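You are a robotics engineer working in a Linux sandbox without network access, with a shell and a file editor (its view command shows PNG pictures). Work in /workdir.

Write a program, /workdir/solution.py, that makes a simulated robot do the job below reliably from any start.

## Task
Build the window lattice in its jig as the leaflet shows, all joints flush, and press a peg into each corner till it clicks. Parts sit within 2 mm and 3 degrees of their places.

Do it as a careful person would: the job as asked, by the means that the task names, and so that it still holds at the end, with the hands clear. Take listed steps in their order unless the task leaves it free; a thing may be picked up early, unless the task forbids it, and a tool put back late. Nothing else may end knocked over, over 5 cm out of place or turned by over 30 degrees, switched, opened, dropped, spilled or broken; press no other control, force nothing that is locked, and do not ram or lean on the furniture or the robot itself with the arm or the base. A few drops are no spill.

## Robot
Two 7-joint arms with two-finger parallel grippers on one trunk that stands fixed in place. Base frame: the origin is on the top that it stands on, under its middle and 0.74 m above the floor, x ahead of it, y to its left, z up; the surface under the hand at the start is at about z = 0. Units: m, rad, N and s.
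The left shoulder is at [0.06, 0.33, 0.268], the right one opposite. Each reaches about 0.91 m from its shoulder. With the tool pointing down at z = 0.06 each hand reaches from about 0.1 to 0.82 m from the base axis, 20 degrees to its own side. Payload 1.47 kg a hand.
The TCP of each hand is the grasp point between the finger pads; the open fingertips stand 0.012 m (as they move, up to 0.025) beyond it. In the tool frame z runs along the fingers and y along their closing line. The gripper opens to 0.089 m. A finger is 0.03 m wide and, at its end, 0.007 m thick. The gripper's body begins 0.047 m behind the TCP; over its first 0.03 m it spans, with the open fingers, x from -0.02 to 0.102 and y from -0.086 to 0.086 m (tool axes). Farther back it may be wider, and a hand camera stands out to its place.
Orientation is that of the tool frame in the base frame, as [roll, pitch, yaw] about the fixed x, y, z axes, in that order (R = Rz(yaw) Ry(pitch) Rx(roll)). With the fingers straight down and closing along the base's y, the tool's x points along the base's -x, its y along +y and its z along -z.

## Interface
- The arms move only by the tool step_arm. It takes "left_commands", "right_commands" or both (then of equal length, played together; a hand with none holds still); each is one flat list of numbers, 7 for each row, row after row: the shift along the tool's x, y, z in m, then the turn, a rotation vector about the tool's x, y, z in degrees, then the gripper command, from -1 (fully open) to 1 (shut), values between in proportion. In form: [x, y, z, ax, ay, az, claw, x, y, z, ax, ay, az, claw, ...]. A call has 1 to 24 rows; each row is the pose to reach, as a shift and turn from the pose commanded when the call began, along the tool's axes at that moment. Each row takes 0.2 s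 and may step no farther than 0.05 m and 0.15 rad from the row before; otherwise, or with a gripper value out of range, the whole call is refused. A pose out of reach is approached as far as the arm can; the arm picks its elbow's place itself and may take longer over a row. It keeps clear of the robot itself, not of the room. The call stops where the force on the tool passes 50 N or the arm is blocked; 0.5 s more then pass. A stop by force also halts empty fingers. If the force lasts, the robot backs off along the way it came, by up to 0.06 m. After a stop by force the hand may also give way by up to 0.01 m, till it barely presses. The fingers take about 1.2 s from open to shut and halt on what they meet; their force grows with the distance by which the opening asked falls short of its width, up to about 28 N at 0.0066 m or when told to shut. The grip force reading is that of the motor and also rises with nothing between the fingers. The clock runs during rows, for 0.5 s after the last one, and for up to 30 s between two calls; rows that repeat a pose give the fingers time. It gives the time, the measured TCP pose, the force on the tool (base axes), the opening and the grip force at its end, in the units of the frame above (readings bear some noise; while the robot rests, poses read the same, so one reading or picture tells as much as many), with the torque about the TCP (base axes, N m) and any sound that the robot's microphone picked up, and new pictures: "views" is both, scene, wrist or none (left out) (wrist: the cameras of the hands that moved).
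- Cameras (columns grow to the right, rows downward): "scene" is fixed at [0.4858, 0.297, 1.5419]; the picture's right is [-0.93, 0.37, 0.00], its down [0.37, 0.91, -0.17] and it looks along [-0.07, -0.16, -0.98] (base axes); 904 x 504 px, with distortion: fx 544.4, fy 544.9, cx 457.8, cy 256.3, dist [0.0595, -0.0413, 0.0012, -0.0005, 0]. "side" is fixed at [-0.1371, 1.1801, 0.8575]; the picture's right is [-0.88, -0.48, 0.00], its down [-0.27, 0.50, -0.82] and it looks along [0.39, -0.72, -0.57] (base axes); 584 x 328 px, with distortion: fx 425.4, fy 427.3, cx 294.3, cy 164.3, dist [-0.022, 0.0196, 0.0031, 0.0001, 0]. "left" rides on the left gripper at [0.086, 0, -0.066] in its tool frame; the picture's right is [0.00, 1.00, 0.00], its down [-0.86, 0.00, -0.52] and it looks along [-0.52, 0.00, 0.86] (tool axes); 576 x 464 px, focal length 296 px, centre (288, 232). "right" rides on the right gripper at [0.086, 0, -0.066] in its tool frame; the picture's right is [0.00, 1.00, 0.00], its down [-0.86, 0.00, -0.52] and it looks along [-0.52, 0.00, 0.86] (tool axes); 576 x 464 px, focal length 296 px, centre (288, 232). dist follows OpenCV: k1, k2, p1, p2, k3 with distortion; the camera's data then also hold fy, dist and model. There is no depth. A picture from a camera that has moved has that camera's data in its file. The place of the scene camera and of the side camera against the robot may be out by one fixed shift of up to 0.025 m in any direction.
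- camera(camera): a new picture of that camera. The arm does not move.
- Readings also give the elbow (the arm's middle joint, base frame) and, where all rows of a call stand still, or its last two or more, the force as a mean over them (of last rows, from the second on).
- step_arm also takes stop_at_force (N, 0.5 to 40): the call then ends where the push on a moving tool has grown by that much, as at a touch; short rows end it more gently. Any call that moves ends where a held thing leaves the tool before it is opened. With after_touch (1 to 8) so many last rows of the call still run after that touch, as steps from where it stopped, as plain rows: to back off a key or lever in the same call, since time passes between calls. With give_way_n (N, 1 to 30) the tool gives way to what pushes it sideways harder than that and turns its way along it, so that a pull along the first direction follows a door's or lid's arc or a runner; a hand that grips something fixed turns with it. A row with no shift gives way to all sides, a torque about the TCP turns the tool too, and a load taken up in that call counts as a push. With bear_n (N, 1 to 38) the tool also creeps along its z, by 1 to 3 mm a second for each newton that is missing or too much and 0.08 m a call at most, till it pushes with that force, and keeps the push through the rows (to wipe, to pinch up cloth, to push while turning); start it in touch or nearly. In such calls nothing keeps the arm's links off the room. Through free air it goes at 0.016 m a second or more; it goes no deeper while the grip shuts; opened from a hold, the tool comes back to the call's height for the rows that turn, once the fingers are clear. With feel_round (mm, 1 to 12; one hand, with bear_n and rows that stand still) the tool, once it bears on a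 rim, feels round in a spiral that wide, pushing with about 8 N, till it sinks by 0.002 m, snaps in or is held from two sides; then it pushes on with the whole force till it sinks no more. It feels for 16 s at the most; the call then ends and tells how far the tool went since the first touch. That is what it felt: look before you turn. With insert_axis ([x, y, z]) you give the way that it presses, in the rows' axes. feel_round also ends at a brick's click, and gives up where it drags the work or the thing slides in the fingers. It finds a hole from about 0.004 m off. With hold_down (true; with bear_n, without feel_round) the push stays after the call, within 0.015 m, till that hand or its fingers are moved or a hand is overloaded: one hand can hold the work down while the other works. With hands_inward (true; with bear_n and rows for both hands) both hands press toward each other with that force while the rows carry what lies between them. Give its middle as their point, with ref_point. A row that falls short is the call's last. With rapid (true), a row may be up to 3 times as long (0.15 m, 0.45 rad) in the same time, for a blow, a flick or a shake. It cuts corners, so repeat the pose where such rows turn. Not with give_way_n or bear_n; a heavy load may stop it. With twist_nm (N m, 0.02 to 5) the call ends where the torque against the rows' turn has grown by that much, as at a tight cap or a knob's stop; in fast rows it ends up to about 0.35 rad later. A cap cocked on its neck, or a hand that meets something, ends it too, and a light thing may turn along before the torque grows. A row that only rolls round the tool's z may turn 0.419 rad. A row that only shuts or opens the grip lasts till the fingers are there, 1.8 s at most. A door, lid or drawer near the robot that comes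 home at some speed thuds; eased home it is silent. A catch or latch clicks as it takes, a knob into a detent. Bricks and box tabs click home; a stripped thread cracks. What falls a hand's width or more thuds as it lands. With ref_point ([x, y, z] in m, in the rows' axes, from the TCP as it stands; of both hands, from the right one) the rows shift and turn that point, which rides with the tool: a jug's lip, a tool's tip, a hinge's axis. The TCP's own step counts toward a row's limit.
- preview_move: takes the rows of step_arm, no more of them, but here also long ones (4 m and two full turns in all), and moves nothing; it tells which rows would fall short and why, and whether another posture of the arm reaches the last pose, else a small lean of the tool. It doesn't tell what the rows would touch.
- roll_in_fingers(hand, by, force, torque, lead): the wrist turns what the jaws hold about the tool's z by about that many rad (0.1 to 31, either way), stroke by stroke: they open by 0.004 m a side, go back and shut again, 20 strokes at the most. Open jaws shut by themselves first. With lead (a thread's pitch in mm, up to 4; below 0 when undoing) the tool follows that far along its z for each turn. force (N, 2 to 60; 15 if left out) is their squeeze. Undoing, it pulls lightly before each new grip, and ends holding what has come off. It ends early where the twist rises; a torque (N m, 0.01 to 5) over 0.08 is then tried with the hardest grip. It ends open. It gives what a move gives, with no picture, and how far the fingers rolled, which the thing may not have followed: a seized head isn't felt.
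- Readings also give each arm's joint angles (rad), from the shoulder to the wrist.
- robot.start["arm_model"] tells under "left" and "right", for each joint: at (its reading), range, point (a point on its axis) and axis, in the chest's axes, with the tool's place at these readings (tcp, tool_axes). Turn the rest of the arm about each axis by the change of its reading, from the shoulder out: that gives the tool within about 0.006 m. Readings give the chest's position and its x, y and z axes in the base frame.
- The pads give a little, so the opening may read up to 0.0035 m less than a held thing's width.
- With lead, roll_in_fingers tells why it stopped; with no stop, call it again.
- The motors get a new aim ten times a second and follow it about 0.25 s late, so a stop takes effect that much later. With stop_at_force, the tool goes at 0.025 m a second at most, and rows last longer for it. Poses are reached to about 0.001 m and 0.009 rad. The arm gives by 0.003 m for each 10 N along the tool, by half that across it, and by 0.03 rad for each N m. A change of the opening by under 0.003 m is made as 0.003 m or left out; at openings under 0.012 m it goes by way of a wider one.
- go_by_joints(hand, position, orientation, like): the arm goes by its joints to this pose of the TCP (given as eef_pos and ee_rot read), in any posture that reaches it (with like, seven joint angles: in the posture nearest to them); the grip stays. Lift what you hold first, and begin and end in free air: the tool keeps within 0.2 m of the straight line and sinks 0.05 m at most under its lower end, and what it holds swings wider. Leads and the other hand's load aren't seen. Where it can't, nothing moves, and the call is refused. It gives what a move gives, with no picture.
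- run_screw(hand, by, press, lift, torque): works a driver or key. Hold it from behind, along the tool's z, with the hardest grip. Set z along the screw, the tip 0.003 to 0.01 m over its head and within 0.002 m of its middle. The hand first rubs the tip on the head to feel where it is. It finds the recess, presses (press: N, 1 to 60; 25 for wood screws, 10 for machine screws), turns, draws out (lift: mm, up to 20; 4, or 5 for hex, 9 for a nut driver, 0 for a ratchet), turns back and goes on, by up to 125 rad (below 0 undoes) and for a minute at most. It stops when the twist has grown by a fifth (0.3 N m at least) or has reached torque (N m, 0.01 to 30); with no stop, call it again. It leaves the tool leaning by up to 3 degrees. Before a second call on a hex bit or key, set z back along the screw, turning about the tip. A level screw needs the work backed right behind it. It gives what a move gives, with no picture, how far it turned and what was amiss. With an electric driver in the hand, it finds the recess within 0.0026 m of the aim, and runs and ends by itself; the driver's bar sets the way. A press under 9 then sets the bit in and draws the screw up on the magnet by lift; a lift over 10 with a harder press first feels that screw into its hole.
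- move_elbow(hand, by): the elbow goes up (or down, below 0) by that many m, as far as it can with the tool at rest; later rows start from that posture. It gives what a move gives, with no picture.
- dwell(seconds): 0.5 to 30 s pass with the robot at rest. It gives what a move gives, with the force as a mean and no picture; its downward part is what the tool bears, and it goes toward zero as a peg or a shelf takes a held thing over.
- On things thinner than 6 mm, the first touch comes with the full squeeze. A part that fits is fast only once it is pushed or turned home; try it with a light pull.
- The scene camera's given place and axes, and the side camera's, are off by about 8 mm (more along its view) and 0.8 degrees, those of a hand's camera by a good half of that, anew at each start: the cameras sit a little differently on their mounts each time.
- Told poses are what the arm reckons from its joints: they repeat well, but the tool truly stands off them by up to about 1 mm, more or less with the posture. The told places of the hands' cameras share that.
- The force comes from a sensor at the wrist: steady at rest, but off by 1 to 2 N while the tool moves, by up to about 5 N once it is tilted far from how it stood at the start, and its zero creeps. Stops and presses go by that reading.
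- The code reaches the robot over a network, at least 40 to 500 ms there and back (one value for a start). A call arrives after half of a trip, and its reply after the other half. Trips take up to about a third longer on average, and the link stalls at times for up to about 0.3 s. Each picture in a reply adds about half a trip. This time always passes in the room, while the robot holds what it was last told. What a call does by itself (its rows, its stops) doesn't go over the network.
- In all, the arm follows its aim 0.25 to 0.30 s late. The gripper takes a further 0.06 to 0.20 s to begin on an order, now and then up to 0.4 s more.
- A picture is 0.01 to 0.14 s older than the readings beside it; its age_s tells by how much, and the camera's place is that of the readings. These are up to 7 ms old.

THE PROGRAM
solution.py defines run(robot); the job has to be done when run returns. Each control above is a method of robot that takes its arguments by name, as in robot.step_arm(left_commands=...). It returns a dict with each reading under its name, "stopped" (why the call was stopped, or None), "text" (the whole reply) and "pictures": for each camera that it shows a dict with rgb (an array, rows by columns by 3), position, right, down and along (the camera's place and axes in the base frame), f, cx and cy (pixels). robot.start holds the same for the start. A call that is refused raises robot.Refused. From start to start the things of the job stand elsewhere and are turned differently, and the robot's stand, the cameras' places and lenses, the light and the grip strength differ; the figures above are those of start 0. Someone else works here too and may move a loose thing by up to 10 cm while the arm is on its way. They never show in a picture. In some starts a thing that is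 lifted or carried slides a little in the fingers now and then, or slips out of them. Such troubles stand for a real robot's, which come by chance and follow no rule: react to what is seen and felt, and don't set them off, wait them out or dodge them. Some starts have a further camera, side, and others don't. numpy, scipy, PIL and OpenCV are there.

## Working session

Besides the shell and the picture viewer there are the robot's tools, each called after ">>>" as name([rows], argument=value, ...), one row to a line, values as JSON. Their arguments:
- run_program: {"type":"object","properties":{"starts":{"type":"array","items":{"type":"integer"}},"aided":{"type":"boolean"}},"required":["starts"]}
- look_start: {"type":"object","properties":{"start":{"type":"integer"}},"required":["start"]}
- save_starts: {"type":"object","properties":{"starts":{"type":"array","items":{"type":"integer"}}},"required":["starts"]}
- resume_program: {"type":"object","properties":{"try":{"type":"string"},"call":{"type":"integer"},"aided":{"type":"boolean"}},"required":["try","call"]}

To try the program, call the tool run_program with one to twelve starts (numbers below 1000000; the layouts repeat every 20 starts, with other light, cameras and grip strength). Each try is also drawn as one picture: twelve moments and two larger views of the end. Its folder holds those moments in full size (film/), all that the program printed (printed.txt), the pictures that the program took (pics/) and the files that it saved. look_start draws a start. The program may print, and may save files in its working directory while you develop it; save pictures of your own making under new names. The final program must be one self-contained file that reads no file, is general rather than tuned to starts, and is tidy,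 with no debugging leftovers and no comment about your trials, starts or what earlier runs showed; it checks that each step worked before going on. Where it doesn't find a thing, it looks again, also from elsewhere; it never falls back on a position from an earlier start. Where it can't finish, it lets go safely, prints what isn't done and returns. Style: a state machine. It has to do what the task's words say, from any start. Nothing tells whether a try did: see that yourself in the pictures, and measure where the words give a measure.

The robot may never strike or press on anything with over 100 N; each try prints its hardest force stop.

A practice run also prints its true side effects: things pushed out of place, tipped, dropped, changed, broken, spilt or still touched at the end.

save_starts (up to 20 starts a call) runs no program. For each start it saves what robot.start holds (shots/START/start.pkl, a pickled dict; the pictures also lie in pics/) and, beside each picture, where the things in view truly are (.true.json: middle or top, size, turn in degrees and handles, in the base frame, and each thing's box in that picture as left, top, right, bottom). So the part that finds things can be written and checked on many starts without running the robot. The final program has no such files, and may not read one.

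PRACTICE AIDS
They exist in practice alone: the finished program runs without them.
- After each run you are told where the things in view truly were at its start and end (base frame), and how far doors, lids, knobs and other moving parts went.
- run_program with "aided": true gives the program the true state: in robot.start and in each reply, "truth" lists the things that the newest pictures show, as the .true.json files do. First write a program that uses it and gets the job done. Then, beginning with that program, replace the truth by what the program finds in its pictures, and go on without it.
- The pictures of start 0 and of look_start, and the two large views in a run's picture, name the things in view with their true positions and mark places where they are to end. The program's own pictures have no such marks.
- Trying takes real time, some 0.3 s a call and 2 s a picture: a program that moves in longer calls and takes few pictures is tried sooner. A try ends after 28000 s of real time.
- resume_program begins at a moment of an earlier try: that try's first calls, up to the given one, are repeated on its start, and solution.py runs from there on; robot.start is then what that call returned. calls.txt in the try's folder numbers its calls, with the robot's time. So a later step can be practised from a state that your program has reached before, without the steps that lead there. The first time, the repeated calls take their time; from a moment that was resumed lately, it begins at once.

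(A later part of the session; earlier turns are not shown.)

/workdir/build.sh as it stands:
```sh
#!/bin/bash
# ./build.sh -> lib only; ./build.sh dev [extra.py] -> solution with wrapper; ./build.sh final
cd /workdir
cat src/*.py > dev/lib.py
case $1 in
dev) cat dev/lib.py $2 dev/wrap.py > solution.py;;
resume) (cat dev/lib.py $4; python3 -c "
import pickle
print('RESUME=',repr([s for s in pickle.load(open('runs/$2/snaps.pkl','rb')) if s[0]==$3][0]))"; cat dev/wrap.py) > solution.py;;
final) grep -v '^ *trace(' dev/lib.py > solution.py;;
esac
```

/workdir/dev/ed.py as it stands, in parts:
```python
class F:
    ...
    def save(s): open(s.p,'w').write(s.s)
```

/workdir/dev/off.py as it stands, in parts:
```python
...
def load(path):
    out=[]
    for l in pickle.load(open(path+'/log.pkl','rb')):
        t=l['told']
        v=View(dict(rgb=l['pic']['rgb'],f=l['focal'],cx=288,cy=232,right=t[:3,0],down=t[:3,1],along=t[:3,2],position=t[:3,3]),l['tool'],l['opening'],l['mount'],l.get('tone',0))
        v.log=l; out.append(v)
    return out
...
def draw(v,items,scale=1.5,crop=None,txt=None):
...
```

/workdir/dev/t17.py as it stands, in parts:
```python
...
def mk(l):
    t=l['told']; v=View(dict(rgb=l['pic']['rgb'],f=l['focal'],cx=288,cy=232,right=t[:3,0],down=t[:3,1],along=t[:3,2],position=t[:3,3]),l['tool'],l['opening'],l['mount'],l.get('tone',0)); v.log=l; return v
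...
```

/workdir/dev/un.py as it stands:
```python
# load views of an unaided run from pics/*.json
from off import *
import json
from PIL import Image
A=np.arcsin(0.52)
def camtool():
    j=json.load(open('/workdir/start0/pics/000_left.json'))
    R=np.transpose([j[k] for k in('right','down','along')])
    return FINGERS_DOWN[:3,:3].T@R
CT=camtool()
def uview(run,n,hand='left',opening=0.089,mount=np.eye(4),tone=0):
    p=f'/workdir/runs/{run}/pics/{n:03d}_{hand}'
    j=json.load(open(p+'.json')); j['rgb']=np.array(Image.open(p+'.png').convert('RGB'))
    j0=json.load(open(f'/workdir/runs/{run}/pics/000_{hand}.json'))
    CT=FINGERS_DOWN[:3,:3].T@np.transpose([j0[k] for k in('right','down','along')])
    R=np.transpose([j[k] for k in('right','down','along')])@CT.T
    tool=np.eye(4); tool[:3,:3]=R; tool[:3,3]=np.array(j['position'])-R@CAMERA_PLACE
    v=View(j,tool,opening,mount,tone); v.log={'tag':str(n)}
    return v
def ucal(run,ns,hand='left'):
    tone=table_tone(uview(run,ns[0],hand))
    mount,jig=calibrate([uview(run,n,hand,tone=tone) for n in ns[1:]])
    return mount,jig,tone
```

```bash
cd /workdir; ./build.sh dev; python3 -c "import solution"
```

```text
(no output)
```

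>>> run_program(starts=[134,142], aided=true)

```text
start 134: the program ran to its end; ended at 1392 s after 856 calls; force stops 0; side effects: none; picture: runs/028_start134/film.png
truly, at the start (base frame, m): lattice stile middle [0.351, 0.261, 0.011], turned -1.0 degrees; lower lattice bar middle [0.426, 0.36, 0.011], turned -3.0 degrees; lower lattice bar middle [0.25, 0.426, 0.011], turned 0.0 degrees; lower lattice bar middle [0.303, 0.607, 0.011], turned -179.0 degrees; lattice stile middle [0.384, 0.314, 0.011], turned -2.0 degrees; lattice rail middle [0.382, -0.107, 0.011], turned 3.0 degrees; cross lattice bar middle [0.39, -0.221, 0.011], turned 2.0 degrees; cross lattice bar middle [0.373, -0.26, 0.011], turned 1.0 degrees; cross lattice bar middle [0.399, -0.307, 0.011], turned -2.0 degrees; cross lattice bar middle [0.355, -0.351, 0.011], turned -3.0 degrees; lattice rail middle [0.375, -0.169, 0.011], turned 0.0 degrees; corner peg middle [0.508, 0.42, 0.008], turned 82.0 degrees; corner peg middle [0.492, 0.485, 0.008], turned -68.0 degrees; corner peg middle [0.295, 0.484, 0.008], turned -178.0 degrees; corner peg middle [0.334, 0.221, 0.008], turned 113.0 degrees; leaflet middle [0.64, 0.053, 0.133], turned -90.0 degrees
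truly, at the end (base frame, m): lattice stile middle [0.373, -0.04, 0.023], turned 0.0 degrees; lower lattice bar middle [0.373, 0.016, 0.023], turned 0.0 degrees; lower lattice bar middle [0.373, 0.07, 0.023], turned 0.0 degrees; lower lattice bar middle [0.373, 0.124, 0.023], turned -180.0 degrees; lattice stile middle [0.373, 0.18, 0.023], turned 0.0 degrees; lattice rail middle [0.485, 0.07, 0.023], turned 90.0 degrees; cross lattice bar middle [0.439, 0.07, 0.023], turned 90.0 degrees; cross lattice bar middle [0.307, 0.07, 0.023], turned 90.0 degrees; cross lattice bar middle [0.395, 0.07, 0.023], turned 90.0 degrees; cross lattice bar middle [0.351, 0.07, 0.023], turned 90.0 degrees; lattice rail middle [0.261, 0.07, 0.023], turned 90.0 degrees; corner peg middle [0.485, -0.04, 0.031], turned -78.0 degrees; corner peg middle [0.485, 0.18, 0.031], turned 11.0 degrees; corner peg middle [0.261, -0.04, 0.031], turned -106.0 degrees; corner peg middle [0.261, 0.18, 0.031], turned -101.0 degrees; clamping wedge middle [0.286, -0.498, 0.046], turned -90.0 degrees
CARRY_BAR: the left hand didn't get there (stopped in row 4 (left hand): the held thing left the tool; the commanded pose is now the measured one)
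CARRY_BAR: the right hand didn't get there (stopped in row 5 (right hand): the held thing left the tool; the commanded pose is now the measured one)
CARRY_BAR: the right hand didn't get there (stopped in row 7 (right hand): the held thing left the tool; the commanded pose is now the measured one)
LAY_OUT_PEG: the fingers met something beside the peg
LAY_OUT_PEG: the left hand didn't get there (stopped in row 11 (left hand): the held thing left the tool; the commanded pose is now the measured one)
The lattice is built and pegged.

start 142: the program ran to its end; ended at 1206 s after 720 calls; force stops 0; side effects: none; picture: runs/028_start142/film.png
truly, at the start (base frame, m): lattice stile middle [0.283, 0.153, 0.011], turned -179.0 degrees; lower lattice bar middle [0.324, 0.27, 0.011], turned 0.0 degrees; lower lattice bar middle [0.392, 0.315, 0.011], turned -2.0 degrees; lower lattice bar middle [0.335, 0.36, 0.011], turned 2.0 degrees; lattice stile middle [0.327, 0.212, 0.011], turned 3.0 degrees; lattice rail middle [0.304, -0.209, 0.011], turned -8.0 degrees; cross lattice bar middle [0.375, -0.322, 0.011], turned -2.0 degrees; cross lattice bar middle [0.385, -0.374, 0.011], turned -1.0 degrees; cross lattice bar middle [0.385, -0.415, 0.011], turned -1.0 degrees; cross lattice bar middle [0.291, -0.478, 0.011], turned -6.0 degrees; lattice rail middle [0.506, -0.279, 0.011], turned -177.0 degrees; corner peg middle [0.162, 0.333, 0.008], turned 126.0 degrees; corner peg middle [0.509, 0.411, 0.008], turned 112.0 degrees; corner peg middle [0.604, 0.384, 0.008], turned 104.0 degrees; corner peg middle [0.27, 0.493, 0.008], turned 61.0 degrees; leaflet middle [0.647, -0.021, 0.133], turned -89.0 degrees
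truly, at the end (base frame, m): lattice stile middle [0.373, -0.14, 0.023], turned 180.0 degrees; lower lattice bar middle [0.373, -0.084, 0.023], turned 0.0 degrees; lower lattice bar middle [0.373, -0.03, 0.023], turned 0.0 degrees; lower lattice bar middle [0.373, 0.024, 0.023], turned 0.0 degrees; lattice stile middle [0.373, 0.08, 0.023], turned 0.0 degrees; lattice rail middle [0.485, -0.03, 0.023], turned 90.0 degrees; cross lattice bar middle [0.439, -0.03, 0.023], turned 90.0 degrees; cross lattice bar middle [0.307, -0.03, 0.023], turned 90.0 degrees; cross lattice bar middle [0.395, -0.03, 0.023], turned 90.0 degrees; cross lattice bar middle [0.351, -0.03, 0.023], turned 90.0 degrees; lattice rail middle [0.261, -0.03, 0.023], turned -90.0 degrees; corner peg middle [0.261, -0.14, 0.031], turned -90.0 degrees; corner peg middle [0.485, -0.14, 0.031], turned -134.0 degrees; corner peg middle [0.261, 0.08, 0.031], turned -87.0 degrees; corner peg middle [0.485, 0.08, 0.031], turned -101.0 degrees; slat blank middle [0.286, -0.542, 0.066], turned -90.0 degrees
The lattice is built and pegged.
```

```bash
cd /workdir; grep -n -B22 -A4 "met something" runs/028_start134/trace.txt | cut -c1-190; grep ">>\|\.\. peg" runs/028_start134/trace.txt | tail -18
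```

```text
803-  .. STATE FIND_PEG @593
804-594 swing<approach<travel<survey<find_peg l 989.8 [350.7, 455.3, 355.8] [90.0, 21.9, 0.0] F [-1.0, 0.5, -0.1] [-0.09, -0.16, 0.05] w 0.0888 0.1 q [-0.7, -0.4, 0.0, 2.1, 0.3, 1.7, -2.2] {
805-595 can_reach<approach<travel<survey<find_peg preview_move  every row is in reach
806-596 move<approach<travel<survey l 991.1 [350.7, 455.3, 355.8] [90.0, 21.9, 0.0] F [-1.1, 0.6, -0.1] [-0.09, -0.16, 0.06] w 0.0888 0.1 q [-0.7, -0.4, 0.0, 2.1, 0.3, 1.7, -2.2]  
807-597 look<survey<find_peg camera left view 98
808-  .. survey [500.85 488.13   8.  ] 0.91 [500.78 488.14   8.  ] 0.90 [304.26 483.75   8.  ] 0.90
809-598 swing<approach<look_closely<examine_peg<find_peg l 997.6 [500.7, 558.2, 180.1] [90.0, 32.7, -0.1] F [-1.0, 0.7, -0.1] [-0.1, -0.13, 0.08] w 0.0888 0.0 q [-0.7, 0.4, -0.0, 1.7, 0.4, 1
810-599 can_reach<approach<look_closely<examine_peg<find_peg preview_move  every row is in reach
811-600 move<approach<look_closely<examine_peg l 999.3 [500.3, 558.4, 87.2] [90.0, 32.9, 0.1] F [-1.1, 0.7, 0.3] [-0.07, -0.15, 0.09] w 0.0888 0.2 q [-0.7, 0.5, -0.0, 1.8, 0.5, 1.3, -2.5]  
812-601 look<look_closely<examine_peg<find_peg camera left view 99
813-602 move<look_closely<examine_peg<find_peg l 1001.0 [500.6, 512.1, 103.7] [90.1, 15.1, -0.2] F [-0.8, 0.9, 0.2] [-0.13, -0.12, 0.03] w 0.0888 0.0 q [-0.5, 0.3, -0.0, 2.1, 0.3, 0.9, -2.2]
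814-603 look<look_closely<examine_peg<find_peg camera left view 100
815-  .. peg [499.91 488.49   8.  ] [-157.9    -0.03    0.  ] 0.92
816-  .. STATE LAY_OUT_PEG @603
817-604 move<rise<approach<take_peg l 1003.9 [501.2, 520.5, 178.5] [90.1, 15.2, -0.2] F [-0.7, 0.9, -0.1] [-0.14, -0.11, 0.02] w 0.0888 0.0 q [-0.5, 0.2, -0.0, 2.0, 0.3, 1.1, -2.2]  
818-605 swing<approach<take_peg<lay_out_peg l 1007.3 [500.5, 488.1, 179.3] [-157.7, -0.0, -0.0] F [-0.7, 1.3, -0.1] [-0.2, -0.11, -0.01] w 0.0888 0.0 q [-0.3, 0.0, -0.1, 2.1, 0.0, 1.0, 0.0] 
819-606 grip<approach<take_peg<lay_out_peg l 1009.2 [500.5, 488.1, 179.2] [-157.8, 0.0, 0.0] F [-0.6, 1.1, -0.2] [-0.17, -0.11, 0.0] w 0.024 0.1 q [-0.3, 0.0, -0.1, 2.1, 0.0, 1.0, 0.0]  
820-607 can_reach<approach<take_peg<lay_out_peg preview_move  every row is in reach
821-608 move<approach<take_peg<lay_out_peg l 1011.0 [500.3, 488.2, 70.8] [-157.8, 0.0, 0.0] F [-0.2, 1.4, 0.0] [-0.22, -0.04, 0.0] w 0.024 0.0 q [-0.3, 0.2, -0.0, 2.2, 0.0, 0.7, 0.0]  
822-609 look<take_peg<lay_out_peg camera left view 101
823-  .. check [ 0.33  0.26 -0.14 -0.    0.52  2.59] 0.93 0.93
824-610 feel<take_peg<lay_out_peg l 1014.4 [500.6, 488.2, 39.2] [-157.7, 0.0, -0.1] F [-1.2, 0.5, 1.9] [-0.13, 0.0, 0.02] w 0.024 0.0 q [-0.3, 0.3, -0.0, 2.3, 0.0, 0.6, 0.0] {'stop_at_force'
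825:  >> LAY_OUT_PEG: the fingers met something beside the peg
826-  .. STATE RECOVER @610
827-611 look<recover camera left view 102
828-  .. look 0.02
829-612 move<rise<recover l 1016.8 [499.8, 488.0, 179.7] [-157.8, 0.0, -0.0] F [-0.6, 1.2, 0.0] [-0.19, -0.09, 0.0] w 0.024 0.0 q [-0.3, 0.0, -0.0, 2.1, 0.0, 1.0, 0.0]  
  >> CARRY_BAR: the left hand didn't get there (stopped in row 4 (left hand): the held thing left the tool; the commanded pose is now the measured one)
  >> CARRY_BAR: the right hand didn't get there (stopped in row 5 (right hand): the held thing left the tool; the commanded pose is now the measured one)
  >> CARRY_BAR: the right hand didn't get there (stopped in row 7 (right hand): the held thing left the tool; the commanded pose is now the measured one)
  .. peg [506.72 411.76   8.  ] [82.27  0.02 -0.  ] 0.94
  .. peg [403.63 330.03   8.  ] [-90.16  -0.01  -0.  ] 0.95
  .. peg [499.91 488.49   8.  ] [-157.9    -0.03    0.  ] 0.92
  >> LAY_OUT_PEG: the fingers met something beside the peg
  .. peg [303.67 484.01   8.  ] [-177.63   -0.02    0.  ] 0.96
  .. peg [430.47 329.81   8.  ] [-90.16  -0.01   0.  ] 0.95
  .. peg [499.68 488.67   8.  ] [-157.88   -0.01   -0.  ] 0.93
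  .. peg [432.8  300.23   8.  ] [-90.47   0.02  -0.  ] 0.93
  .. peg [341.7  224.43   8.  ] [-157.25    0.01   -0.  ] 0.9
  >> LAY_OUT_PEG: the left hand didn't get there (stopped in row 11 (left hand): the held thing left the tool; the commanded pose is now the measured one)
  .. peg [430.24 311.41   8.  ] [-18.05  -0.02  -0.  ] 0.93
  .. peg [372.48 299.79   8.  ] [-90.02  -0.01  -0.  ] 0.96
  >> The lattice is built and pegged.
```

```bash
cd /workdir; sed -n 824p runs/028_start134/trace.txt; grep -n -B14 "LAY_OUT_PEG: the left hand" runs/028_start134/trace.txt | cut -c1-170; cd dev; cat > t32.py <<'E'
from t17 import mk
from un import *
L=pickle.load(open('/workdir/runs/028_start134/log.pkl','rb'))
Image.fromarray(np.hstack([draw(mk(L[i]),[],1) for i in (100,102)])).save('/tmp/a.png')
E
timeout 100 python3 t32.py
```

```text
610 feel<take_peg<lay_out_peg l 1014.4 [500.6, 488.2, 39.2] [-157.7, 0.0, -0.1] F [-1.2, 0.5, 1.9] [-0.13, 0.0, 0.02] w 0.024 0.0 q [-0.3, 0.3, -0.0, 2.3, 0.0, 0.6, 0.0] {'stop_at_force': 4} stopped in row 12 (left hand): force
1038-  .. STATE LAY_OUT_PEG @770
1039-771 move<rise<approach<take_peg l 1268.6 [341.5, 255.5, 179.5] [90.1, 15.0, -0.3] F [-0.1, 0.7, 0.7] [-0.08, -0.06, 0.01] w 0.0888 0.1 q [-0.2, -0.6, 0.3, 2.7, 0.5, 
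1040-772 swing<approach<take_peg<lay_out_peg l 1270.1 [334.2, 229.2, 179.0] [90.2, -0.1, -0.2] F [0.1, 1.0, 0.5] [-0.17, -0.01, -0.01] w 0.0888 0.0 q [0.4, -0.6, -0.0, 2.
1041-773 grip<approach<take_peg<lay_out_peg l 1271.8 [334.0, 229.1, 179.0] [90.1, 0.0, -0.2] F [-0.3, 1.1, 0.4] [-0.18, -0.06, 0.0] w 0.0408 0.1 q [0.4, -0.6, -0.0, 2.7, 
1042-774 can_reach<approach<take_peg<lay_out_peg preview_move  every row is in reach
1043-775 move<approach<take_peg<lay_out_peg l 1273.5 [333.5, 229.7, 71.3] [90.2, -0.1, -0.1] F [0.0, 0.7, 1.0] [-0.11, -0.02, 0.0] w 0.0408 0.2 q [0.4, -0.3, -0.0, 2.9, -
1044-776 look<take_peg<lay_out_peg camera left view 131
1045-  .. check [-0.38  0.06 -0.08 -0.    0.11  2.92] 0.73 0.79
1046-777 settle<take_peg<lay_out_peg l 1275.5 [333.6, 228.5, 71.1] [89.6, -0.1, -0.2] F [0.2, 0.8, 0.8] [-0.13, 0.0, 0.0] w 0.0408 0.1 q [0.4, -0.3, -0.0, 2.9, -0.0, 0.6,
1047-778 settle<take_peg<lay_out_peg l 1277.2 [333.9, 229.3, 70.8] [90.1, 0.1, 0.3] F [-0.2, 1.1, 0.8] [-0.18, -0.05, 0.0] w 0.0408 0.0 q [0.4, -0.3, -0.0, 2.9, -0.0, 0.6
1048-779 feel<take_peg<lay_out_peg l 1280.7 [333.7, 229.1, 25.7] [90.1, 0.1, 0.3] F [-0.1, 1.0, 1.0] [-0.16, -0.03, -0.01] w 0.0408 0.2 q [0.4, -0.1, -0.0, 2.9, 0.0, 0.4,
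1049-780 grip<take_peg<lay_out_peg l 1282.2 [333.7, 229.1, 25.9] [90.1, 0.1, 0.3] F [-0.3, 1.0, 1.3] [-0.18, -0.05, 0.0] w 0.0329 27.7 q [0.4, -0.1, -0.0, 2.9, 0.0, 0.4, 
1050-781 move<put_on_bench<lay_out_peg l 1283.7 [342.3, 227.5, 70.9] [90.1, 0.1, 0.3] F [0.0, 1.2, 1.0] [-0.2, -0.02, -0.01] w 0.0329 27.9 q [0.4, -0.3, -0.0, 2.8, -0.0, 
1051-782 move<put_on_bench<lay_out_peg l 1286.3 [425.7, 324.4, 72.1] [157.0, 0.3, 0.2] F [0.0, 1.0, 0.7] [-0.18, -0.02, 0.01] w 0.0 9.2 q [0.1, -0.1, -0.1, 2.6, 0.0, 0.6,
1052:  >> LAY_OUT_PEG: the left hand didn't get there (stopped in row 11 (left hand): the held thing left the tool; the commanded pose is now the measured one)
```

View /tmp/a.png

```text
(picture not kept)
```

```bash
cd /workdir; ./build.sh final; cp solution.py dev/final_v3.py; grep -n "trace\|truth\|pickle" solution.py; python3 -c "import solution"
```

```text
(no output)
```

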